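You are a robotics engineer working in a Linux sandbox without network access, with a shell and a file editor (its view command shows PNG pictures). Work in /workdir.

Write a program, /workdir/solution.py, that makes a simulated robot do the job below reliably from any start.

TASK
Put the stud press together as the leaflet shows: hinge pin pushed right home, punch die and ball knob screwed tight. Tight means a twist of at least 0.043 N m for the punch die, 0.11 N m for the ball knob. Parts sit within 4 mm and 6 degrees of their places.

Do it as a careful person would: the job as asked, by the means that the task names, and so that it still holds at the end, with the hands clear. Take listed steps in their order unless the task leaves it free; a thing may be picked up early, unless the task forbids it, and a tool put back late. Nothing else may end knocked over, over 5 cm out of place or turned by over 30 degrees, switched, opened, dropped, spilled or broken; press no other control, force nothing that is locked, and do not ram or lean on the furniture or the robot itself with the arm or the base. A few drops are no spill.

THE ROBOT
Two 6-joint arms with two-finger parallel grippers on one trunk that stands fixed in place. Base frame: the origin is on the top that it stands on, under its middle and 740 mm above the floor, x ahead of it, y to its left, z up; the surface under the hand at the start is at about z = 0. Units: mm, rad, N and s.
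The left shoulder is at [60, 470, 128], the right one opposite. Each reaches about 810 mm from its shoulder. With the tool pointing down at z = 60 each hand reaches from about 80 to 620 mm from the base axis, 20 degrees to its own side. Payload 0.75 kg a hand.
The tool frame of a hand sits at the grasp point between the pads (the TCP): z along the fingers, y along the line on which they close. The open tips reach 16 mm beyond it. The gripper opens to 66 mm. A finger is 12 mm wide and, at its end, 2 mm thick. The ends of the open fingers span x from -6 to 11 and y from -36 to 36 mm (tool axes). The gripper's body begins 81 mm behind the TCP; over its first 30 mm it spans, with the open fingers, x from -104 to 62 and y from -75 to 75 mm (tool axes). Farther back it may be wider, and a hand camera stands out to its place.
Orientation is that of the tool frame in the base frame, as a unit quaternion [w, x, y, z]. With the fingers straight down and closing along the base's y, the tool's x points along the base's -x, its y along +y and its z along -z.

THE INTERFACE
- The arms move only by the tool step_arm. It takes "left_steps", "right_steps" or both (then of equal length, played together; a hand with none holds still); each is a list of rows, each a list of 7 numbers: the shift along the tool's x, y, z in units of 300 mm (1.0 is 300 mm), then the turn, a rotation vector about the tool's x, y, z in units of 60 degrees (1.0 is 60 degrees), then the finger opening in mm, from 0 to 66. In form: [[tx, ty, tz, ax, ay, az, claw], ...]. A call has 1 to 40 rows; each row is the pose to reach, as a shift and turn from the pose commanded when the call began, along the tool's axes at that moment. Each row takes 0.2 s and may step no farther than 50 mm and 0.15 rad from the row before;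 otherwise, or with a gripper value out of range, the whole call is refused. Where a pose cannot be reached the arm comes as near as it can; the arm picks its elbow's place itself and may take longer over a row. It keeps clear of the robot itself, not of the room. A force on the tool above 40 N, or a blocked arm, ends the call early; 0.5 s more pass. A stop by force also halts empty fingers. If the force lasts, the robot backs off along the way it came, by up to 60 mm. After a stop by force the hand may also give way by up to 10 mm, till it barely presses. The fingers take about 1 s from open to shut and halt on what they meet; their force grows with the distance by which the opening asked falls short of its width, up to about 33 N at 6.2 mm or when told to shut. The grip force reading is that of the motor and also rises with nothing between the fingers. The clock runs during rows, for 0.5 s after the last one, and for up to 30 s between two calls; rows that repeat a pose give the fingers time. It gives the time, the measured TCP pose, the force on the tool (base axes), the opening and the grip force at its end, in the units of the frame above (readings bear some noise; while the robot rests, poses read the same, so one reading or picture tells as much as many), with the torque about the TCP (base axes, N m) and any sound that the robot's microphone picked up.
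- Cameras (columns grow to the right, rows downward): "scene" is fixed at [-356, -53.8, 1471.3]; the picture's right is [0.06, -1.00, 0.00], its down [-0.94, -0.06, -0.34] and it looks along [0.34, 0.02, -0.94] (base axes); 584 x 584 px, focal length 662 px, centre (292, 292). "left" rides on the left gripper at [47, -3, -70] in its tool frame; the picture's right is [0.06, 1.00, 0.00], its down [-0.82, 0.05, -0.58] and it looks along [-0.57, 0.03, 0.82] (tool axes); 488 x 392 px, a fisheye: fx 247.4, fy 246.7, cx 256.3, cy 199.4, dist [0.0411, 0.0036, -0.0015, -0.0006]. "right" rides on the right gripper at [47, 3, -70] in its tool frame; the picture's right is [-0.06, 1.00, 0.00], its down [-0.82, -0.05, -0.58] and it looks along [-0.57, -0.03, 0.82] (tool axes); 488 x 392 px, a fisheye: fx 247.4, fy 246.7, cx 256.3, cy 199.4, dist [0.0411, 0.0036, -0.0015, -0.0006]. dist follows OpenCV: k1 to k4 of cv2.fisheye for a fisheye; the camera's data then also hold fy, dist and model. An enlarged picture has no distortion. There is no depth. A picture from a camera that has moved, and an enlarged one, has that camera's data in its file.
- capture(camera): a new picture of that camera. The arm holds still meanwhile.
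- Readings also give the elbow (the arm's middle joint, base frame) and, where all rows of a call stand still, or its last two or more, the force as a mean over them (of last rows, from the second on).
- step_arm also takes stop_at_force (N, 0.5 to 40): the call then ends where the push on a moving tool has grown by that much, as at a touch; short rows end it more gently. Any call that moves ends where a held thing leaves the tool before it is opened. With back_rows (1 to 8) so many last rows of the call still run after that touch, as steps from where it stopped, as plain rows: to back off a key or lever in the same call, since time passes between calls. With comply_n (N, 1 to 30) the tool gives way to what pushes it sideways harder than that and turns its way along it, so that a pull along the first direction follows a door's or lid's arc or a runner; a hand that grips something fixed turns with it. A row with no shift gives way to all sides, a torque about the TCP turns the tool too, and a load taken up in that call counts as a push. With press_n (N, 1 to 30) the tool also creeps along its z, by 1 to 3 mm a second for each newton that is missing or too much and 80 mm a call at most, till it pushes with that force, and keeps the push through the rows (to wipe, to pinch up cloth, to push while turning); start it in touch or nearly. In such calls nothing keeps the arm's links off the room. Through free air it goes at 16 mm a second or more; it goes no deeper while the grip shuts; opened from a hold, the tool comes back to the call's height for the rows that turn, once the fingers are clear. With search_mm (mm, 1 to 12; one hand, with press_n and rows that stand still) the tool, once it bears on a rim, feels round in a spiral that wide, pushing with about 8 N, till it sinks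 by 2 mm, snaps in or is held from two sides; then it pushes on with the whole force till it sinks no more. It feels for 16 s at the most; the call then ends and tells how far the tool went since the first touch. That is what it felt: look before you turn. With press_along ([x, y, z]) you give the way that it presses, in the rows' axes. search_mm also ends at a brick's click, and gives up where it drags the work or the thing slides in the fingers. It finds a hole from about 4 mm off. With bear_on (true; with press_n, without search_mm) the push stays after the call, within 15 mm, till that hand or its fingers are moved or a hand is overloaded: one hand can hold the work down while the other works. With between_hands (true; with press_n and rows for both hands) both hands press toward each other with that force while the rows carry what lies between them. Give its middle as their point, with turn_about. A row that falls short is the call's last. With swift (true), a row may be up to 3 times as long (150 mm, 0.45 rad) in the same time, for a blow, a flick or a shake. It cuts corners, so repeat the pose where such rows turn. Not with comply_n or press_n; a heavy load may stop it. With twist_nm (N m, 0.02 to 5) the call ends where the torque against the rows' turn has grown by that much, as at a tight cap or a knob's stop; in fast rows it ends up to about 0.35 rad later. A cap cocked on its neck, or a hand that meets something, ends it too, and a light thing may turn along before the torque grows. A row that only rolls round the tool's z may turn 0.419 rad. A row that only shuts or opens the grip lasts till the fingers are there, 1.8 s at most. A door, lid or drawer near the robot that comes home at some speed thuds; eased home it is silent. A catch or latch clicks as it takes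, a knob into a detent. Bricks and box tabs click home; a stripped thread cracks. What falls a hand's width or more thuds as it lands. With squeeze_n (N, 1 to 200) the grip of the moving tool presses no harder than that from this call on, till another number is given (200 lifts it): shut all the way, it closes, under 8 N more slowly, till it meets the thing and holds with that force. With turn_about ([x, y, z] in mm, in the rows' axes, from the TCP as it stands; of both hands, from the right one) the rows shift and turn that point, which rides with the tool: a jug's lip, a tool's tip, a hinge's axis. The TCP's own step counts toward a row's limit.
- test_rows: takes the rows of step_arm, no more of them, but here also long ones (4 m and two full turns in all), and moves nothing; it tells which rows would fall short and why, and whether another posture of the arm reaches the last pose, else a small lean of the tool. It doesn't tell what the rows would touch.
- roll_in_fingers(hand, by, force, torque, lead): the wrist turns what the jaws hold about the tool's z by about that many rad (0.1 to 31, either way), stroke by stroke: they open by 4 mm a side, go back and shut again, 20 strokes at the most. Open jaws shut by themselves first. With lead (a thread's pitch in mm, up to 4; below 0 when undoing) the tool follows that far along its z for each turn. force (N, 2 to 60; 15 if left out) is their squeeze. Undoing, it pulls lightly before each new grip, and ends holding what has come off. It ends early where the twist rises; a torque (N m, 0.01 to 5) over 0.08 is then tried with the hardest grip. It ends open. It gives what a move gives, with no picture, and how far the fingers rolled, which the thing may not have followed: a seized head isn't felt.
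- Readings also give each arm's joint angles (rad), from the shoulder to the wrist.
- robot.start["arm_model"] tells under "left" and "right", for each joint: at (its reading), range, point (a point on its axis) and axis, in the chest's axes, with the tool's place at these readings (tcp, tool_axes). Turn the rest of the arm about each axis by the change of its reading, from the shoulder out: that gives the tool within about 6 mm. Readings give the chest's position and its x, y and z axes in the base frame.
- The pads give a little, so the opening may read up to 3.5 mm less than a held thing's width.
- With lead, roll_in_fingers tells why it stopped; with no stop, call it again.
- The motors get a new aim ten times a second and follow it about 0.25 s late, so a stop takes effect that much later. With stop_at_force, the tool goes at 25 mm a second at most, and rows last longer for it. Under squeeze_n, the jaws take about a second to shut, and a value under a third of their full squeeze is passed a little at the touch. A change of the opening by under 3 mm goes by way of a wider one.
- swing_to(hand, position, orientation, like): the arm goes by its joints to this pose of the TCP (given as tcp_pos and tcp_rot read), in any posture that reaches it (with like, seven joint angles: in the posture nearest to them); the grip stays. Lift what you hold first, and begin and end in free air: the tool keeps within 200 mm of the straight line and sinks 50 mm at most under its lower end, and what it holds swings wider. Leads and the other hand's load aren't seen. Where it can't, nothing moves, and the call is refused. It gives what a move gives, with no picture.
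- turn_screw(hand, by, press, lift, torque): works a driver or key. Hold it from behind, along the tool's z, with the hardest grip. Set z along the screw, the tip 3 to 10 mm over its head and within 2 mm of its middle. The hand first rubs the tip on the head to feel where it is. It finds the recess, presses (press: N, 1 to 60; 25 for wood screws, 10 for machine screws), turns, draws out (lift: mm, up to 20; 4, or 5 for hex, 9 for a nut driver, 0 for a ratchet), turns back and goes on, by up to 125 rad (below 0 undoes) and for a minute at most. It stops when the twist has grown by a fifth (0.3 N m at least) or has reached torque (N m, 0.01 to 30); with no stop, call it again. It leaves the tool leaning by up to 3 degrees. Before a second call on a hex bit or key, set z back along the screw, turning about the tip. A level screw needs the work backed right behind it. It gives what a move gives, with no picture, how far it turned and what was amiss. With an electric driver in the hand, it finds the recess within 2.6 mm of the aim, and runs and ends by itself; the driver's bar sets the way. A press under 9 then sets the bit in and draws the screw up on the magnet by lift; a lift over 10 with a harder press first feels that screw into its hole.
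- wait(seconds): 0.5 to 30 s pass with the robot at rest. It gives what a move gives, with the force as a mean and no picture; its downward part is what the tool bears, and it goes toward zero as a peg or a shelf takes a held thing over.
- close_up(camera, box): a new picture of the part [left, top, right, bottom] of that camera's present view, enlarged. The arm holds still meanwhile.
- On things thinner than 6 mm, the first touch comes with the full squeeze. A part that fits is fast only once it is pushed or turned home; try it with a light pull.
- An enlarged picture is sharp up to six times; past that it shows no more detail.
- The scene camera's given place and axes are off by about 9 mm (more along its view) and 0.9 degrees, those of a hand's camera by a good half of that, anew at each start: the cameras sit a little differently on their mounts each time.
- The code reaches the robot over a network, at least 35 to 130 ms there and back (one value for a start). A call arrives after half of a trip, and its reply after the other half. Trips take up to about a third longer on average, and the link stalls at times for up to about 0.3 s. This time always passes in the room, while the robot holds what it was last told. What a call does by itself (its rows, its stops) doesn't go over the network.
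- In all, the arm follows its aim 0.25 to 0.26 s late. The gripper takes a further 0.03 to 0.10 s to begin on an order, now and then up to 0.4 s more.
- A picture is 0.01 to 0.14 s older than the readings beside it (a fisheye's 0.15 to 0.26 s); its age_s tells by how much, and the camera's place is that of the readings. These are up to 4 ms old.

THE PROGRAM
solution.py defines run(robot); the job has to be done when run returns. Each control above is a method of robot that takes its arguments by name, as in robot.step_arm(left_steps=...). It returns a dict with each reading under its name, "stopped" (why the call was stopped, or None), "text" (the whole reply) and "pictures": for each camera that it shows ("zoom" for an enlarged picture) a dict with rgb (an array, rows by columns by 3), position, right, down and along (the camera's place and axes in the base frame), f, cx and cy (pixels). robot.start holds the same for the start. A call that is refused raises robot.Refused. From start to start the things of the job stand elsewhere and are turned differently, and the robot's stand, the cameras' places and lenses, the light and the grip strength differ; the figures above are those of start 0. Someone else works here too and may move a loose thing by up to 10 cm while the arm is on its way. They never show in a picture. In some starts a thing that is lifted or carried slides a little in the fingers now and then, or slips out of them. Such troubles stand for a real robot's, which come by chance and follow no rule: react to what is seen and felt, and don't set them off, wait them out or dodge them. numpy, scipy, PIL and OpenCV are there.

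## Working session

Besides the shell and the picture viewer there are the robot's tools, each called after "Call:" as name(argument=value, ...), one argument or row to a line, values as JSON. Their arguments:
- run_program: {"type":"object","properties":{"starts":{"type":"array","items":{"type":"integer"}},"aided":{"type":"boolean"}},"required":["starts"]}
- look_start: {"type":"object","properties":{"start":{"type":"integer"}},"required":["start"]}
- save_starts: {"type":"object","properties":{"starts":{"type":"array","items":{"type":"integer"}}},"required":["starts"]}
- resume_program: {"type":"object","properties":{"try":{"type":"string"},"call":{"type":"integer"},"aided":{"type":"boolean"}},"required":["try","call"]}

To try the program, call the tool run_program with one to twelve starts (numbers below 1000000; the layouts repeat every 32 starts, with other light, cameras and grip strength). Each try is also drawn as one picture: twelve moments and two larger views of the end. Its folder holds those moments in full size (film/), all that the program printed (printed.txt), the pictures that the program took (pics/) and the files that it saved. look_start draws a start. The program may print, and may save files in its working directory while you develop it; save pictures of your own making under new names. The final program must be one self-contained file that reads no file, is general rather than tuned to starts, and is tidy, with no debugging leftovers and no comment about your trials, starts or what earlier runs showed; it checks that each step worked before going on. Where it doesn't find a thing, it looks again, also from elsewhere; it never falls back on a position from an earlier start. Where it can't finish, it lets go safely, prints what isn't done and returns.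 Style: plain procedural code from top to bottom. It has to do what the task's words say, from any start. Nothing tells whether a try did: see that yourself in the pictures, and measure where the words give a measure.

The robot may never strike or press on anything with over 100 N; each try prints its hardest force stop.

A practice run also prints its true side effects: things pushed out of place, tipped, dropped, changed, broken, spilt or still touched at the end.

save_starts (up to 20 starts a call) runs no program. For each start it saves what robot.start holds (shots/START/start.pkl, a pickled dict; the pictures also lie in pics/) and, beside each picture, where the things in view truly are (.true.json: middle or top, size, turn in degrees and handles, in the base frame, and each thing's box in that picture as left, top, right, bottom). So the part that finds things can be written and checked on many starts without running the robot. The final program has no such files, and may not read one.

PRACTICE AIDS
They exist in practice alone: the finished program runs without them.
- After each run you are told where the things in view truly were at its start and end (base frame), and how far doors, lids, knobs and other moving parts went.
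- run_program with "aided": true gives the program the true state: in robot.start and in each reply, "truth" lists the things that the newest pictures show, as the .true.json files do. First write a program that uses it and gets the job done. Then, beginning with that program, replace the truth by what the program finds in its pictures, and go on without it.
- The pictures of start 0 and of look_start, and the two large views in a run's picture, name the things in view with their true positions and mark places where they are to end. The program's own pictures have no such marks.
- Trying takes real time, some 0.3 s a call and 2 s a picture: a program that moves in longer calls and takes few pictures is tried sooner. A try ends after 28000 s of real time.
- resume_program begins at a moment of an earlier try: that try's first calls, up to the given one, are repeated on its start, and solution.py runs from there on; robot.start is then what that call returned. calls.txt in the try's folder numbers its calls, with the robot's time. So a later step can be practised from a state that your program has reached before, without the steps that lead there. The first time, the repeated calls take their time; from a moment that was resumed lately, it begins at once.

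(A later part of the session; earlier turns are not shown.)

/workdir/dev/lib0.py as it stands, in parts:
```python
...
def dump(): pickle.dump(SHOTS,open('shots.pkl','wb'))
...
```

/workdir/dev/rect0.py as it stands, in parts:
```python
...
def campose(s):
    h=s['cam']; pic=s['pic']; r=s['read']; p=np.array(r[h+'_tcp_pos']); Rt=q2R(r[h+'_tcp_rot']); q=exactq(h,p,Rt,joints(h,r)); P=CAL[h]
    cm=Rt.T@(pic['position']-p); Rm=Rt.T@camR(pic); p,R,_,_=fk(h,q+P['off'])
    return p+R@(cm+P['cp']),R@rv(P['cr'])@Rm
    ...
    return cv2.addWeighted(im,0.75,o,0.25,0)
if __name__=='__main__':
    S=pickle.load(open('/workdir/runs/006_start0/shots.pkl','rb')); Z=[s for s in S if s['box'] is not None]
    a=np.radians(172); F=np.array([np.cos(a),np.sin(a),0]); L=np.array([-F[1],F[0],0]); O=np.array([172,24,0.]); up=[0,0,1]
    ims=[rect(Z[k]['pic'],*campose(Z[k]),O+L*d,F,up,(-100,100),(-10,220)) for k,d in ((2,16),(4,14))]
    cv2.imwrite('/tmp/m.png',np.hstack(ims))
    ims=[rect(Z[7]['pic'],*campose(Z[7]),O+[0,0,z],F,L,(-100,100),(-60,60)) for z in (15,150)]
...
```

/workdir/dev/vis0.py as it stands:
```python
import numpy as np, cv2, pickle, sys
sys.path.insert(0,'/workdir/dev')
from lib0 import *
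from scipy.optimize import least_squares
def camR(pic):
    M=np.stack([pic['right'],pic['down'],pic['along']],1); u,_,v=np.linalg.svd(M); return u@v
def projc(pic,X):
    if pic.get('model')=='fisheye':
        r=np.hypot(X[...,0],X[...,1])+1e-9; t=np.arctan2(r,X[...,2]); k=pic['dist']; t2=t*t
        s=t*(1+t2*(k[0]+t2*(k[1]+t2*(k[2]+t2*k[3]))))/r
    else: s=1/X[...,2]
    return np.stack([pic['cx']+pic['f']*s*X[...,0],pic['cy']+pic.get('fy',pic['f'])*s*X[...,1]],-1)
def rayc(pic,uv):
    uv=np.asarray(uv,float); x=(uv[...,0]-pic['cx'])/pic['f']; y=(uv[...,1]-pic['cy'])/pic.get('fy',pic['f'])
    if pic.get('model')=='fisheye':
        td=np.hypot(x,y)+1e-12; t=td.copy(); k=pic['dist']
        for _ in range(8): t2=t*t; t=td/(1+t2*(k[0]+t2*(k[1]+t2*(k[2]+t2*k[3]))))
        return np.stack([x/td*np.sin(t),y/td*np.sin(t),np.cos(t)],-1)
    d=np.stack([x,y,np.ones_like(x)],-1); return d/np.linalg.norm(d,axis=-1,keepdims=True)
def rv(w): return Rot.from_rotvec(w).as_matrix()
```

```bash
mkdir -p /workdir/src; cd /workdir
cat > src/a_math.py <<'EOF'
"""Puts the stud press together: cup die, spring, ram, punch die, lever, hinge pin, ball knob.

Lengths are in mm, angles in rad, poses are 4 x 4 matrices in the base frame.
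"""
import cv2
import numpy as np
from scipy.spatial.transform import Rotation

HANDS = ("left", "right")
EX, EY, EZ = np.eye(3)
DEG = np.pi / 180


# ---------------------------------------------------------------- poses

def unit(v):
    v = np.asarray(v, float)
    return v / np.maximum(np.linalg.norm(v, axis=-1, keepdims=True), 1e-12)


def norm(v):
    return np.linalg.norm(v, axis=-1)


def wrap(angle):
    return (angle + np.pi) % (2 * np.pi) - np.pi


def heading(angle):
    return np.array([np.cos(angle), np.sin(angle), 0.0])


def azimuth(v):
    return np.arctan2(v[1], v[0])


def rotation(vector):
    return cv2.Rodrigues(np.array(vector, float))[0]


def rotvec(R):
    return Rotation.from_matrix(R[:3, :3]).as_rotvec()


def pose(R=None, p=(0, 0, 0)):
    T = np.eye(4)
    if R is not None:
        T[:3, :3] = R
    T[:3, 3] = p
    return T


def shift(x, y=None, z=None):
    return pose(p=x if y is None else (x, y, z))


def turn(axis, angle):
    return pose(rotation(np.asarray(axis) * angle))


def standing(x, y, z=0.0, yaw=0.0):
    return pose(rotation(EZ * yaw), (x, y, z))


def aimed(z, x, p=(0, 0, 0)):
    """The pose at p with this z axis, and its x axis as near to x as can be."""
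    z = unit(z)
    x = unit(x - z * np.dot(x, z))
    return pose(np.stack([x, np.cross(z, x), z], 1), p)


def inv(T):
    return pose(T[:3, :3].T, -T[:3, :3].T @ T[:3, 3])


def apply(T, points):
    return np.asarray(points, float) @ T[:3, :3].T + T[:3, 3]


def nudge(T, d):
    """T shifted by d[:3] and turned by d[3:] about its own origin, in the outer axes."""
    return pose(rotation(d[3:]) @ T[:3, :3], T[:3, 3] + d[:3])


def offset(A, B):
    """The nudge that takes pose A to pose B."""
    return np.concatenate([B[:3, 3] - A[:3, 3], rotvec(B[:3, :3] @ A[:3, :3].T)])


def between(A, B, share):
    return nudge(A, offset(A, B) * share)


def angle_between(a, b):
    return np.arccos(np.clip(np.dot(unit(a), unit(b)), -1, 1))


def carry(arm):
    """Maps a nudge at one point to the nudge of a point that lies this far from it."""
    M = np.eye(6)
    M[:3, 3:] = np.cross(np.eye(3), arm).T
    return M
EOF
cat > src/b_arm.py <<'EOF'


# ---------------------------------------------------------------- the arms and their errors

SHOULDER = {"left": np.array([60.0, 470.0, 128.0]), "right": np.array([60.0, -470.0, 128.0])}
JOINT_SIGN = {"left": np.array([-1, 1, 1, -1, 1, -1.0]), "right": np.ones(6)}
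UPPER_ARM, FOREARM, HAND_LENGTH, CRANK = 305.9, 299.9, 199.8, 0.1961
JOINT_LOW = np.array([-3.0, -1.76, 0.1, -3.0, -1.78, -3.0])
JOINT_HIGH = np.array([3.0, 1.17, 3.0, 3.0, 2.15, 3.0])

# From shoulder to TCP: (turns or slides, axis, joint, fixed value, how far off it may be).
CHAIN = [(0, 0, None, 0, 1.0), (0, 1, None, 0, 1.0), (0, 2, None, 0, 1.0),
         (1, 0, None, 0, 0.003), (1, 1, None, 0, 0.003), (1, 2, 0, 0, 0.03),
         (1, 0, None, 0, 0.002), (1, 1, 1, CRANK, 0.02), (0, 2, None, UPPER_ARM, 1.0),
         (1, 0, None, 0, 0.002), (1, 1, 2, -CRANK, 0.02), (0, 2, None, FOREARM, 1.0),
         (1, 2, 3, 0, 0.05), (1, 0, None, 0, 0.002), (1, 1, 4, 0, 0.04),
         (1, 0, None, 0, 0.002), (1, 2, 5, 0, 0.05), (0, 2, None, HAND_LENGTH, 0.3)]
MOUNT_DOUBT = [5.0] * 3 + [0.008] * 3
ARM_DOUBT = np.array([link[4] for link in CHAIN] + MOUNT_DOUBT)


def chain_pose(hand, q, errors):
    """The TCP at motor angles q, and its nudge for a unit of each error."""
    R, p = np.eye(3), SHOULDER[hand]
    axes, points = [], []
    for (turns, axis, joint, value, _), error in zip(CHAIN, errors):
        value = value + error + (0 if joint is None else q[joint])
        axes.append(R[:, axis])
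        points.append(p)
        if turns:
            R = R @ rotation(np.eye(3)[axis] * value)
        else:
            p = p + R[:, axis] * value
    axes = np.array(axes)
    turning = np.array([[link[0]] for link in CHAIN])
    moves = np.where(turning, np.cross(axes, p - np.array(points)), axes)
    return pose(R, p), np.hstack([moves, axes * turning]).T


def arm_points(hand, q):
    """Elbow, wrist and TCP pose of the ideal arm."""
    R = rotation(EZ * q[0])
    elbow = SHOULDER[hand] + R @ rotation(EY * (q[1] + CRANK))[:, 2] * UPPER_ARM
    R = R @ rotation(EY * (q[1] + q[2]))
    wrist = elbow + R[:, 2] * FOREARM
    R = R @ rotation(EZ * q[3]) @ rotation(EY * q[4]) @ rotation(EZ * q[5])
    return elbow, wrist, pose(R, wrist + R[:, 2] * HAND_LENGTH)


def ideal_pose(hand, q):
    return arm_points(hand, q)[2]


def ideal_postures(hand, T):
    """Both wrist postures in which the ideal arm reaches T, whatever the joints' ranges."""
    d = T[:3, 3] - HAND_LENGTH * T[:3, 2] - SHOULDER[hand]
    far = norm(d)
    if not 30 < far < UPPER_ARM + FOREARM - 0.5:
        return []
    rise = np.arctan2(np.hypot(d[0], d[1]), d[2])
    upper = rise - np.arccos((UPPER_ARM ** 2 + far ** 2 - FOREARM ** 2) / (2 * UPPER_ARM * far))
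    fore = rise + np.arccos((FOREARM ** 2 + far ** 2 - UPPER_ARM ** 2) / (2 * FOREARM * far))
    M = (rotation(EZ * azimuth(d)) @ rotation(EY * fore)).T @ T[:3, :3]
    bend = np.arccos(np.clip(M[2, 2], -1, 1))
    return [np.array([azimuth(d), upper - CRANK, fore - upper + CRANK,
                      np.arctan2(s * M[1, 2], s * M[0, 2]), s * bend,
                      np.arctan2(s * M[2, 1], -s * M[2, 0])]) for s in (1, -1)]


def ideal_joints(hand, T, like):
    """The ideal arm's angles for T that lie nearest to `like`, or None."""
    found = [like + wrap(q - like) for q in ideal_postures(hand, T)]
    return min(found, key=lambda q: np.abs(q - like).sum()) if found else None
EOF
cat > src/c_shape.py <<'EOF'


# ---------------------------------------------------------------- shapes

def arc(x, y, radius, start=0.0, end=360.0, step=10.0):
    angles = np.linspace(start, end, max(2, int(round(abs(end - start) / step)) + 1)) * DEG
    points = np.stack([x + radius * np.cos(angles), y + radius * np.sin(angles)], 1)
    return points[:-1] if end - start == 360 else points


def prism(outline, low, high, T=np.eye(4), bevel=0.0):
    """An outline in the xy plane of T, drawn out along its z; `bevel` rounds its edges."""
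    corners = np.vstack(outline).astype(float)
    ahead = np.roll(corners, -1, 0)
    if np.sum(corners[:, 0] * ahead[:, 1] - corners[:, 1] * ahead[:, 0]) < 0:
        corners = corners[::-1]
    along = unit(np.roll(corners, -1, 0) - corners)
    out = np.stack([along[:, 1], -along[:, 0]], 1)
    before = np.roll(out, 1, 0)
    corners = corners - bevel * (out + before) / (1 + np.sum(out * before, 1))[:, None]
    return dict(corners=corners, out=out, low=low + bevel, high=high - bevel, T=T, bevel=bevel)


def rod(radius, low, high, T=np.eye(4), bevel=0.0):
    solid = prism([arc(0, 0, radius * 1.0013)], low, high, T, bevel)
    solid["radius"] = radius - bevel
    return solid


def block(low, high, T=np.eye(4), bevel=0.0):
    return prism([(low[0], low[1]), (high[0], low[1]), (high[0], high[1]), (low[0], high[1])],
                 low[2], high[2], T, bevel)


def shape(solids, spacing):
    """Solids together with points on their edges: place, direction, both faces' normals, bevel."""
    rows = []
    for solid in solids:
        a, out = solid["corners"], np.pad(solid["out"], ((0, 0), (0, 1)))
        low, high, edges = solid["low"], solid["high"], []
        for i in range(len(a)):
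            b = a[(i + 1) % len(a)]
            edges.append(([*a[i], low], [*b, low], out[i], -EZ))
            edges.append(([*a[i], high], [*b, high], out[i], EZ))
            if np.cross(out[i - 1], out[i])[2] > 0:
                edges.append(([*a[i], low], [*a[i], high], out[i - 1], out[i]))
        R = solid["T"][:3, :3]
        for start, end, one, other in edges:
            start, end = apply(solid["T"], [start, end])
            count = max(1, int(round(norm(end - start) / spacing)))
            rows += [[*(start + (end - start) * (k + 0.5) / count), *unit(end - start),
                      *R @ one, *R @ other, solid["bevel"]] for k in range(count)]
    return dict(solids=solids, edges=np.array(rows))


def ray_hits(solids, eye, targets, reach=1e6):
    """Which lines from the eye to the targets (at 1) meet a solid before `reach`."""
    hit = np.zeros(len(targets), bool)
    for solid in solids:
        back = inv(solid["T"])
        o = apply(back, eye)
        d = apply(back, targets) - o
        rate = np.where(np.abs(d[:, 2]) < 1e-9, 1e-9, d[:, 2])
        ends = np.stack([solid["low"] - o[2], solid["high"] - o[2]])[:, None] / rate
        first, last = np.maximum(ends.min(0), 0), np.minimum(ends.max(0), reach)
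        i = np.flatnonzero((first < last) & ~hit)
        d, first, last = d[i, :2], first[i], last[i]
        if "radius" in solid:
            t = np.clip(-(d @ o[:2]) / (np.sum(d * d, 1) + 1e-12), first, last)
            hit[i] = norm(o[:2] + t[:, None] * d) < solid["radius"]
            continue
        a = solid["corners"] - o[:2]
        side = d[:, :1] * a[:, 1] - d[:, 1:] * a[:, 0]
        depth = d @ a.T / (np.sum(d * d, 1)[:, None] + 1e-12)
        side2, depth2 = np.roll(side, -1, 1), np.roll(depth, -1, 1)
        crosses = (side > 0) != (side2 > 0)
        t = depth + (depth2 - depth) * side / np.where(crosses, side - side2, 1)
        earlier = np.sum(crosses & (t < first[:, None]), 1)
        hit[i] = (earlier % 2 == 1) | (np.sum(crosses & (t < last[:, None]), 1) > earlier)
    return hit


def contour(model, eye, inner=False):
    """Points of the model's outline as seen from the eye, their direction and outward normal.

    With `inner`, also its creases and the outlines that lie in front of its other parts.
    """
    edges = model["edges"]
    sight = eye - edges[:, :3]
    one, other = np.sum(edges[:, 6:9] * sight, 1) > 0, np.sum(edges[:, 9:12] * sight, 1) > 0
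    rim = one != other
    keep = rim | (inner & one & other & (np.sum(edges[:, 6:9] * edges[:, 9:12], 1) < 0.5))
    edges, sight, rim = edges[keep], sight[keep], rim[keep]
    middle = unit(edges[:, 6:9] + edges[:, 9:12])
    out = unit(np.cross(edges[:, 3:6], sight))
    out *= np.where(np.sum(out * middle, 1) < 0, -1, 1)[:, None]
    lift = np.where(rim[:, None], out, middle)
    points = edges[:, :3] + lift * edges[:, 12:]
    free = ~ray_hits(model["solids"], eye, points + 0.4 * lift, 1.0 if inner else 1e6)
    if not inner:
        free &= ~ray_hits(model["solids"], eye, points + 2.0 * lift)
    return points[free], edges[free, 3:6], out[free]


def placed(solids, T):
    return [dict(solid, T=T @ solid["T"]) for solid in solids]


def distance_to(solids, points):
    """Each point's distance from the nearest solid; negative inside."""
    best = np.full(len(points), 1e3)
    for solid in solids:
        p = apply(inv(solid["T"]), points)
        if "radius" in solid:
            side = norm(p[:, :2]) - solid["radius"]
        else:
            a = solid["corners"]
            run, d = np.roll(a, -1, 0) - a, p[:, None, :2] - a
            t = np.clip(np.sum(d * run, 2) / np.sum(run * run, 1), 0, 1)
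            side = norm(d - t[..., None] * run).min(1)
            crosses = (d[..., 1] < 0) != (d[..., 1] < run[:, 1])
            left = (run[:, 0] * d[..., 1] - run[:, 1] * d[..., 0]) * run[:, 1] > 0
            side = np.where(np.sum(crosses & left, 1) % 2, -side, side)
        cap = np.maximum(solid["low"] - p[:, 2], p[:, 2] - solid["high"])
        gap = np.hypot(np.maximum(side, 0), np.maximum(cap, 0)) + np.minimum(np.maximum(side, cap), 0)
        best = np.minimum(best, gap - solid["bevel"])
    return best
EOF
cat > src/e_image.py <<'EOF'


# ---------------------------------------------------------------- pictures

def project(view, X):
    """Array coordinates of points given in the camera's axes."""
    lens = view["lens"]
    if lens.get("model") == "fisheye":
        r = np.hypot(X[..., 0], X[..., 1]) + 1e-9
        t, k = np.arctan2(r, X[..., 2]), lens["dist"]
        s = t * (1 + t ** 2 * (k[0] + t ** 2 * (k[1] + t ** 2 * (k[2] + t ** 2 * k[3])))) / r
        s = np.where(t < 1.35, s, 1e3)
    else:
        s = 1 / np.maximum(X[..., 2], 1e-3)
    return np.stack([lens["cx"] - 0.5 + lens["f"] * s * X[..., 0],
                     lens["cy"] - 0.5 + lens.get("fy", lens["f"]) * s * X[..., 1]], -1)


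def pixel_rays(view, uv):
    """Directions, in the camera's axes, of array coordinates."""
    lens, uv = view["lens"], np.asarray(uv, float)
    x = (uv[..., 0] + 0.5 - lens["cx"]) / lens["f"]
    y = (uv[..., 1] + 0.5 - lens["cy"]) / lens.get("fy", lens["f"])
    if lens.get("model") != "fisheye":
        return unit(np.stack([x, y, np.ones_like(x)], -1))
    bent, k = np.hypot(x, y) + 1e-12, lens["dist"]
    t = bent
    for _ in range(6):
        t = bent / (1 + t ** 2 * (k[0] + t ** 2 * (k[1] + t ** 2 * (k[2] + t ** 2 * k[3]))))
    return np.stack([x / bent * np.sin(t), y / bent * np.sin(t), np.cos(t)], -1)


def in_picture(view, uv, margin=3):
    rows, columns = view["rgb"].shape[:2]
    inside = np.all((uv > margin) & (uv < [columns - 1 - margin, rows - 1 - margin]), -1)
    if view["lens"].get("model") == "fisheye":
        inside &= norm(uv - [view["lens"]["cx"], view["lens"]["cy"]]) < 262 - margin
    return inside


def sample(image, uv):
    flat = np.clip(uv, -9, 9999).reshape(-1, 2).astype(np.float32)
    padded = np.pad(flat, ((0, -len(flat) % 1024 + 1024), (0, 0))).reshape(-1, 1024, 2)
    values = cv2.remap(image, padded, None, cv2.INTER_LINEAR, borderMode=cv2.BORDER_REPLICATE)
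    return values.reshape(-1, *image.shape[2:])[:len(flat)].reshape(uv.shape[:-1] + image.shape[2:])


def ramp(x, low, high):
    return np.clip((x - low) / (high - low), 0, 1)


def blue(c):
    r, g, b = np.moveaxis(c, -1, 0)
    return ramp((b - r) / (b + r + 20), 0.13, 0.24) * ramp((b - g) / (b + g + 20), 0.0, 0.09)


def find_edges(view, uv, normal, reach, tint):
    """Looks along each normal for an edge: its distance in pixels and how sure it is.

    With a tint, the edge must lead from that colour to another; else any contrast will do.
    """
    steps = np.arange(-reach - 3, reach + 3.1, 0.5)
    along = np.stack([-normal[:, 1], normal[:, 0]], 1)[:, None]
    line = uv[:, None] + steps[:, None] * normal[:, None]
    sides = [sample(view["rgb"], line + k * along) for k in (-1.2, 0, 1.2)]
    colour = sum(sides) / 3
    slope = norm(colour[:, 7:-5] - colour[:, 5:-7])
    askew = norm(sides[0] - sides[2])[:, 6:-6] / 2.4
    level = colour.mean(2)[:, 6:-6] + 30
    score = ramp(slope / level, 0.015, 0.2) * ramp(askew / (slope + 1e-3), 0.9, 0.4)
    if tint:
        share = tint(colour)
        score = np.sqrt(score) * np.maximum(share[:, 2:-10] - share[:, 10:-2], 0)
    peak = (slope >= np.roll(slope, 1, 1)) & (slope > np.roll(slope, -1, 1))
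    peak[:, [0, -1]] = False
    score = score * peak * in_picture(view, line[:, 6:-6])
    steps, rows = steps[6:-6], np.arange(len(uv))
    strength = slope / (slope.max(1, keepdims=True) + 1e-6)
    best = np.argmax(score * (0.5 + strength) * np.exp(-0.7 * (steps / reach) ** 2), 1).clip(1, len(steps) - 2)
    a, b, c = slope[rows, best - 1], slope[rows, best], slope[rows, best + 1]
    return steps[best] + 0.25 * np.clip((a - c) / np.minimum(a - 2 * b + c, -1e-6), -1, 1), score[rows, best]


def edge_terms(view, camera, model, T, reach, screens=()):
    """How the model at T misses the picture's edges: pixels, their rate per nudge of T, sureness."""
    eye = camera[:3, 3]
    points, along, out = contour(model, apply(inv(T), eye), model.get("inner", False))
    points, along, out = apply(T, points), along @ T[:3, :3].T, out @ T[:3, :3].T
    back = inv(camera)
    uv = project(view, apply(back, points))
    keep = in_picture(view, uv) & ~ray_hits(screens, eye, points, 0.99)
    points, along, out, uv = points[keep], along[keep], out[keep], uv[keep]
    if not len(points):
        return np.zeros(0), np.zeros((0, 6)), np.zeros(0), uv
    run = project(view, apply(back, points + 0.1 * along)) - uv
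    step = (project(view, apply(back, points + 0.1 * out)) - uv) / 0.1
    normal = unit(np.stack([-run[:, 1], run[:, 0]], 1))
    gain = np.sum(normal * step, 1)
    normal *= np.sign(gain)[:, None]
    miss, sure = find_edges(view, uv, normal, reach, model.get("tint"))
    rate = np.abs(gain)[:, None] * np.hstack([out, np.cross(points - T[:3, 3], out)])
    return miss, rate, sure, uv + normal * miss[:, None]


def fit_edges(views, cameras, model, T, doubt, reaches, screens=None):
    """Moves the model from T, a guess with the covariance `doubt`, onto the edges in the views.

    Returns the pose, the information that the edges gave and the share of the outline found.
    """
    guess, belief = T, np.linalg.inv(doubt)
    for reach in reaches:
        terms = [edge_terms(view, camera, model, T, reach, screens[i] if screens else ())
                 for i, (view, camera) in enumerate(zip(views, cameras))]
        miss, rate, sure = (np.concatenate([t[k] for t in terms]) for k in range(3))
        noise, step = max(0.5, reach / 6), np.zeros(6)
        crowd = min(1.0, 40 / max(1, sure.sum()))
        for width in (2.5, 1.5, 1.0, 1.0):
            left = miss - rate @ step
            weight = crowd * sure / (1 + (left / (noise * width)) ** 2) ** 1.5 / noise ** 2
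            gained = (rate * weight[:, None]).T @ rate
            step = np.linalg.solve(gained + belief, rate.T @ (weight * miss) + belief @ offset(T, guess))
        T = nudge(T, step)
    found = (sure > 0.15) & (np.abs(miss - rate @ step) < 1.2)
    return T, gained, found.sum() / max(len(miss), 12)
EOF
cat > dev/core.py <<'EOF'
import glob,pickle,sys,time,os,json
for _f in sorted(glob.glob('/workdir/src/[a-z]_*.py')): exec(compile(open(_f).read(),_f,'exec'))
np.set_printoptions(precision=2,suppress=True,linewidth=170)
def draw(view,camera,items,sc=1,found=True):
    im=np.clip(view['rgb'],0,255).astype(np.uint8)[...,::-1].copy(); im=cv2.resize(im,None,fx=sc,fy=sc,interpolation=cv2.INTER_CUBIC)
    for model,T in items:
        P,_,_=contour(model,apply(inv(T),camera[:3,3]),model.get('inner',False)); uv=project(view,apply(inv(camera)@T,P))
        if found:
            m,r,s,e=edge_terms(view,camera,model,T,3)
            for u in e[s>0.15]: cv2.circle(im,tuple(np.round(((u+.5)*sc-.5)*8).astype(int)),6,(0,255,0),-1,cv2.LINE_AA,3)
        for u in uv[in_picture(view,uv)]: cv2.circle(im,tuple(np.round(((u+.5)*sc-.5)*8).astype(int)),5,(0,0,255),-1,cv2.LINE_AA,3)
    return im
def sheet(ims,cols,fn='/tmp/m.png'):
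    h=max(i.shape[0] for i in ims); w=max(i.shape[1] for i in ims); W=np.zeros((h*((len(ims)+cols-1)//cols),w*cols,3),np.uint8)
    for k,i in enumerate(ims): W[k//cols*h:k//cols*h+i.shape[0],k%cols*w:k%cols*w+i.shape[1]]=i
    cv2.imwrite(fn,W)
EOF
cat > dev/framefit.py <<'EOF'
from core import *
import rect0
SIDE=pose(np.array([[1,0,0],[0,0,-1],[0,1,0.]]))
D0=dict(bf=52,bb=-128,bw=52,br=16,bh=14,bbev=1.5,hr=19,hl=98,hh=148,cw=16,cbev=1.5,ah=148,af=-15,au=113,ak=107,ci=-70,cf=-52,cb0=-115,cb1=-108,cbr=30,ku=-52,kz=198,kr=13,kb=16,ki=5.5,ko=15,ir=14,hbev=0.01,kbev=0.01)
def mk(d):
    g=type('o',(),d)
    r=g.br
    base=prism([arc(g.bf-r,g.bw-r,r,0,90,15),arc(g.bb+r,g.bw-r,r,90,180,15),arc(g.bb+r,r-g.bw,r,180,270,15),arc(g.bf-r,r-g.bw,r,270,360,15)],0,g.bh,bevel=g.bbev)
    col=prism([(g.cb0,10),(g.cf+3,10),(g.ci+2,34),(g.ci,42),arc(g.ci+g.ir,g.ak-g.ir,g.ir,180,100,20),(g.af,g.au),(g.af,g.ah),arc(g.cb1+g.cbr,g.ah-g.cbr,g.cbr,90,175,17)],-g.cw,g.cw,SIDE,g.cbev)
    ch=[(g.ku+g.kb,g.ah-2),arc(g.ku,g.kz,g.kr,3,177,15),(g.ku-g.kb,g.ah-2)]
    m=shape([base,col,rod(g.hr,g.hl,g.hh,bevel=g.hbev),prism(ch,g.ki,g.ko,SIDE,g.kbev),prism(ch,-g.ko,-g.ki,SIDE,g.kbev)],4); m['tint']=blue; return m
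def toview(s): return dict(rgb=cv2.GaussianBlur(s['pic']['rgb'].astype(np.float32),(0,0),0.6),lens={k:v for k,v in s['pic'].items() if k!='rgb'})
if __name__=='__main__':
    F=standing(172+38*np.cos(172*DEG),24+38*np.sin(172*DEG),0,172*DEG)
    S=[s for r in ('006_start0','005_start0') for s in pickle.load(open(f'/workdir/runs/{r}/shots.pkl','rb')) if s['cam']!='scene']
    m=mk(D0); V=[]; t=time.time()
    for s in S:
        c,R=rect0.campose(s); C=pose(R,c); v=toview(s)
        T,H,q=fit_edges([v],[C],m,F,np.diag([5,5,5,.02,.02,.02])**2,(12,8,5,3,2))
        if q>0.3 and len(edge_terms(v,C,m,T,2)[0])>100: V.append([v,C,T,q])
    print(len(V),len(S),time.time()-t)
    d=dict(D0); keys=[k for k in d if k not in('bf','bb')]
    for it in range(4):
        m=mk(d); ms=[mk({**d,k:d[k]+0.2}) for k in keys]
        A=np.eye(len(keys))/3**2; b=np.array([D0[k]-d[k] for k in keys])/3**2; rs=[]
        for x in V:
            v,C,T,_=x; T,H,q=fit_edges([v],[C],m,T,np.diag([5,5,5,.02,.02,.02])**2,(3,2)); x[2:]=T,q
            miss,rate,sure,e=edge_terms(v,C,m,T,3); eye=apply(inv(T),C[:3,3])
            P,_,out=contour(m,eye); k=in_picture(v,project(v,apply(inv(C)@T,P))); P,out=P[k],out[k]; gain=norm(rate[:,:3])
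            J=[]
            for mm in ms:
                P2,t2,o2=contour(mm,eye); j=np.argmin(norm(P[:,None]-P2[None])+5*norm(out[:,None]-o2[None]),1); dd=np.sum((P2[j]-P)*o2[j],1)/0.2
                J.append(np.where((np.abs(dd)<1.6)&(norm(P2[j]-P)<3),dd,0)*gain)
            J=np.array(J).T; w=sure/(1+(miss/0.6)**2)*0.3; Hh=np.linalg.inv((rate*w[:,None]).T@rate+np.diag([.04]*3+[2500]*3)); B=(J*w[:,None]).T@rate
            A+=(J*w[:,None]).T@J-B@Hh@B.T; b+=J.T@(w*miss)-B@Hh@(rate.T@(w*miss)); rs.append(np.abs(miss[sure>0.3]))
        st=np.linalg.solve(A,b)
        for k,x in zip(keys,st): d[k]=d[k]+x
        d['hbev']=max(d['hbev'],.01); d['kbev']=max(d['kbev'],.01)
        print(np.median(np.concatenate(rs)).round(3),np.mean([x[3] for x in V]).round(2),{k:round(float(v),1) for k,v in d.items()})
    print({k:round(float(s),2) for k,s in zip(keys,np.sqrt(np.diag(np.linalg.inv(A))))})
    pickle.dump(d,open('/tmp/d.pkl','wb'))
    Z=[x for x in V if x[0]['lens'].get('model')!='fisheye']
    sheet([draw(x[0],x[1],[(m,x[2])],2) for x in (Z[2],Z[4],Z[5],Z[7])],2)
EOF
cd dev; time python3 framefit.py
```

```text
84 97 2.2554476261138916
0.276 0.67 {'bf': 52.0, 'bb': -128.0, 'bw': 51.9, 'br': 16.8, 'bh': 14.1, 'bbev': 1.7, 'hr': 18.9, 'hl': 97.8, 'hh': 148.3, 'cw': 15.9, 'cbev': 1.5, 'ah': 147.9, 'af': -15.2, 'au': 112.6, 'ak': 106.9, 'ci': -71.4, 'cf': -51.6, 'cb0': -116.3, 'cb1': -109.0, 'cbr': 29.5, 'ku': -52.5, 'kz': 197.7, 'kr': 12.7, 'kb': 15.8, 'ki': 4.6, 'ko': 15.7, 'ir': 13.5, 'hbev': 0.4, 'kbev': 0.5}
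0.271 0.69 {'bf': 52.0, 'bb': -128.0, 'bw': 51.9, 'br': 17.3, 'bh': 13.9, 'bbev': 1.8, 'hr': 18.8, 'hl': 97.7, 'hh': 148.2, 'cw': 15.9, 'cbev': 1.6, 'ah': 147.8, 'af': -15.7, 'au': 112.4, 'ak': 106.8, 'ci': -72.8, 'cf': -51.6, 'cb0': -117.4, 'cb1': -109.8, 'cbr': 29.3, 'ku': -52.8, 'kz': 197.5, 'kr': 12.6, 'kb': 15.7, 'ki': 3.7, 'ko': 16.2, 'ir': 14.2, 'hbev': 0.5, 'kbev': 1.1}
0.281 0.71 {'bf': 52.0, 'bb': -128.0, 'bw': 51.9, 'br': 17.5, 'bh': 13.9, 'bbev': 1.9, 'hr': 18.7, 'hl': 97.7, 'hh': 148.1, 'cw': 15.7, 'cbev': 1.3, 'ah': 147.8, 'af': -16.0, 'au': 112.4, 'ak': 106.8, 'ci': -74.1, 'cf': -51.6, 'cb0': -118.8, 'cb1': -110.5, 'cbr': 29.2, 'ku': -52.9, 'kz': 197.3, 'kr': 12.6, 'kb': 15.7, 'ki': 2.8, 'ko': 16.5, 'ir': 15.2, 'hbev': 0.4, 'kbev': 1.5}
0.291 0.73 {'bf': 52.0, 'bb': -128.0, 'bw': 51.8, 'br': 17.8, 'bh': 13.8, 'bbev': 1.9, 'hr': 18.6, 'hl': 97.7, 'hh': 148.0, 'cw': 15.5, 'cbev': 1.1, 'ah': 147.8, 'af': -16.1, 'au': 112.3, 'ak': 106.8, 'ci': -74.9, 'cf': -51.6, 'cb0': -120.2, 'cb1': -111.0, 'cbr': 29.2, 'ku': -53.0, 'kz': 197.1, 'kr': 12.6, 'kb': 15.7, 'ki': 2.0, 'ko': 16.7, 'ir': 16.2, 'hbev': 0.2, 'kbev': 1.8}
{'bw': 0.17, 'br': 0.36, 'bh': 0.74, 'bbev': 0.74, 'hr': 0.12, 'hl': 0.37, 'hh': 0.41, 'cw': 0.6, 'cbev': 1.04, 'ah': 0.39, 'af': 1.06, 'au': 0.46, 'ak': 0.47, 'ci': 0.28, 'cf': 2.6, 'cb0': 0.38, 'cb1': 0.26, 'cbr': 0.67, 'ku': 0.17, 'kz': 0.4, 'kr': 0.13, 'kb': 0.18, 'ki': 1.39, 'ko': 0.93, 'ir': 1.12, 'hbev': 0.5, 'kbev': 1.34}Traceback (most recent call last):
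  File "/workdir/dev/framefit.py", line 43, in <module>
    sheet([draw(x[0],x[1],[(m,x[2])],2) for x in (Z[2],Z[4],Z[5],Z[7])],2)
                                                                 ~^^^
IndexError: list index out of range

real	0m59.396s
user	0m58.816s
sys	0m0.480s
```

View /tmp/m.png

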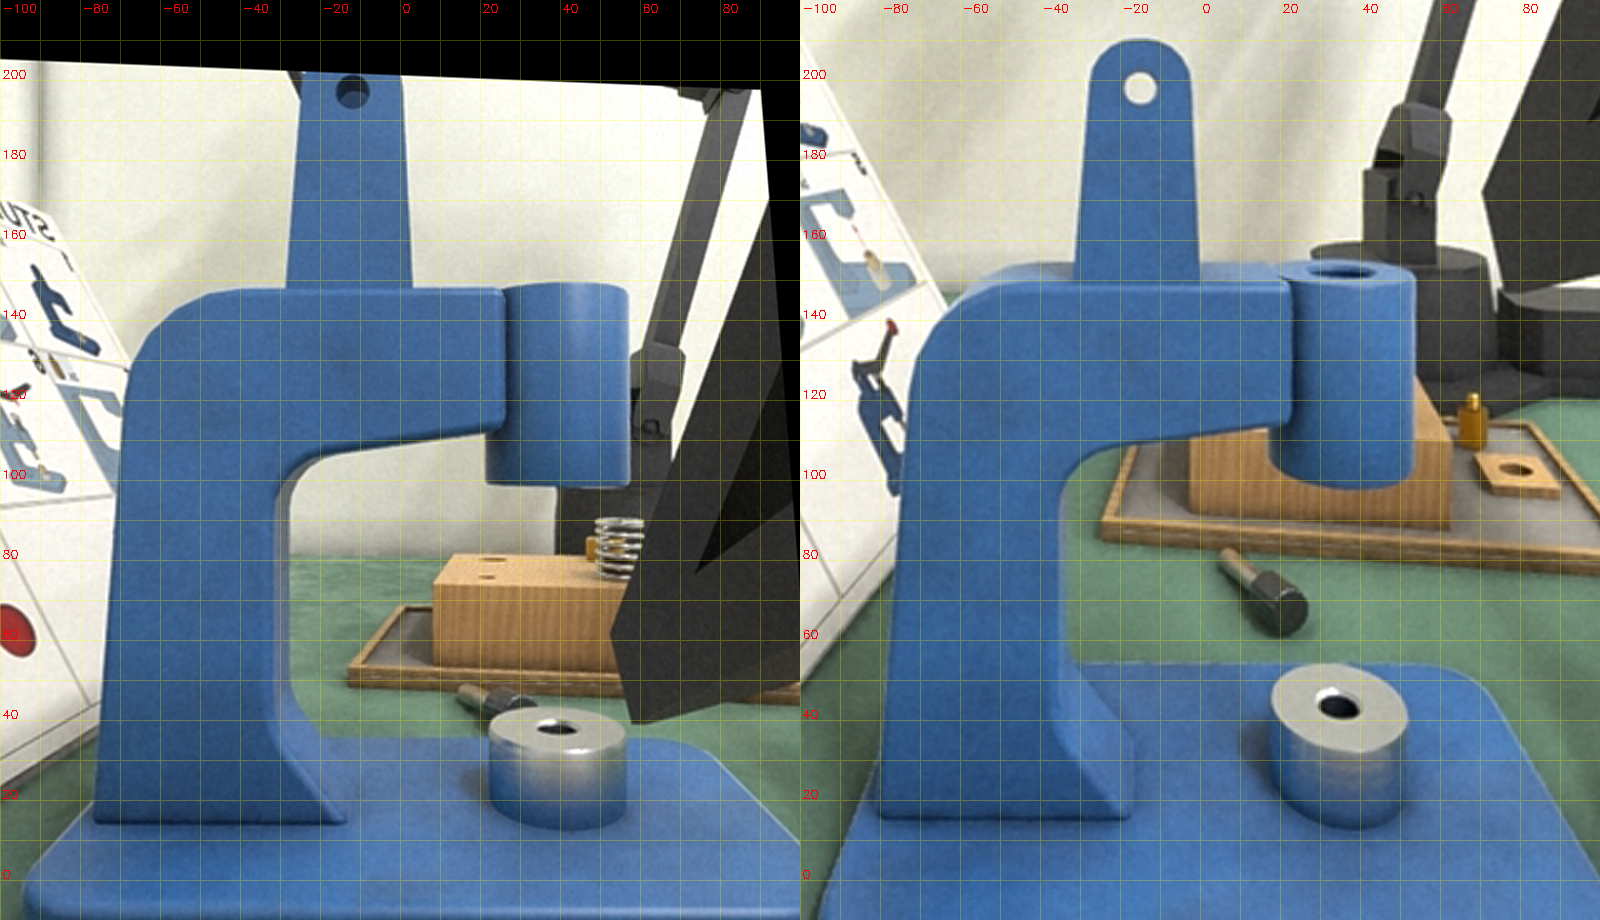

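```bash
cd /workdir/dev; sed -i "s/g=type('o',(),d)/g=type('o',(),d); g.bb=g.bf-180/; s/if k not in('bf','bb')/if k not in('bb','ki','bw')/; s/for x in (Z\[2\],Z\[4\],Z\[5\],Z\[7\])/for x in (Z[1],Z[2],Z[4],Z[5])/; s/bf=52/bf=55/; s/ci=-70,cf=-52,cb0=-115,cb1=-108/ci=-71,cf=-52,cb0=-117,cb1=-109/; s/range(4):/range(6):/; s/br=16/br=18/" framefit.py; time python3 framefit.py | tail -4
```

```text
0.21 0.79 {'bf': 54.8, 'bb': -128.0, 'bw': 52.0, 'br': 18.2, 'bh': 13.3, 'bbev': 2.1, 'hr': 18.7, 'hl': 97.6, 'hh': 147.8, 'cw': 15.0, 'cbev': 0.9, 'ah': 147.3, 'af': -16.4, 'au': 111.9, 'ak': 106.0, 'ci': -73.9, 'cf': -51.8, 'cb0': -119.2, 'cb1': -111.0, 'cbr': 30.1, 'ku': -53.6, 'kz': 196.2, 'kr': 12.6, 'kb': 15.7, 'ki': 5.5, 'ko': 15.6, 'ir': 16.0, 'hbev': 0.5, 'kbev': 0.2}
0.205 0.79 {'bf': 54.8, 'bb': -128.0, 'bw': 52.0, 'br': 18.3, 'bh': 13.2, 'bbev': 2.1, 'hr': 18.7, 'hl': 97.6, 'hh': 147.8, 'cw': 15.0, 'cbev': 0.9, 'ah': 147.3, 'af': -16.4, 'au': 111.8, 'ak': 106.0, 'ci': -73.9, 'cf': -51.7, 'cb0': -119.3, 'cb1': -111.1, 'cbr': 30.1, 'ku': -53.7, 'kz': 196.1, 'kr': 12.6, 'kb': 15.7, 'ki': 5.5, 'ko': 15.7, 'ir': 16.0, 'hbev': 0.6, 'kbev': 0.3}
0.203 0.79 {'bf': 54.9, 'bb': -128.0, 'bw': 52.0, 'br': 18.3, 'bh': 13.2, 'bbev': 2.1, 'hr': 18.7, 'hl': 97.6, 'hh': 147.8, 'cw': 15.1, 'cbev': 1.0, 'ah': 147.3, 'af': -16.3, 'au': 111.8, 'ak': 105.9, 'ci': -73.9, 'cf': -51.7, 'cb0': -119.2, 'cb1': -111.1, 'cbr': 30.1, 'ku': -53.7, 'kz': 196.0, 'kr': 12.6, 'kb': 15.7, 'ki': 5.5, 'ko': 15.8, 'ir': 16.0, 'hbev': 0.6, 'kbev': 0.5}
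{'bf': 0.2, 'br': 0.32, 'bh': 0.7, 'bbev': 0.64, 'hr': 0.12, 'hl': 0.35, 'hh': 0.39, 'cw': 0.56, 'cbev': 0.96, 'ah': 0.36, 'af': 0.9, 'au': 0.43, 'ak': 0.45, 'ci': 0.24, 'cf': 2.36, 'cb0': 0.3, 'cb1': 0.24, 'cbr': 0.58, 'ku': 0.17, 'kz': 0.38, 'kr': 0.13, 'kb': 0.18, 'ko': 0.76, 'ir': 1.04, 'hbev': 0.48, 'kbev': 1.1}
real	1m23.436s
user	1m22.695s
sys	0m0.581s
```

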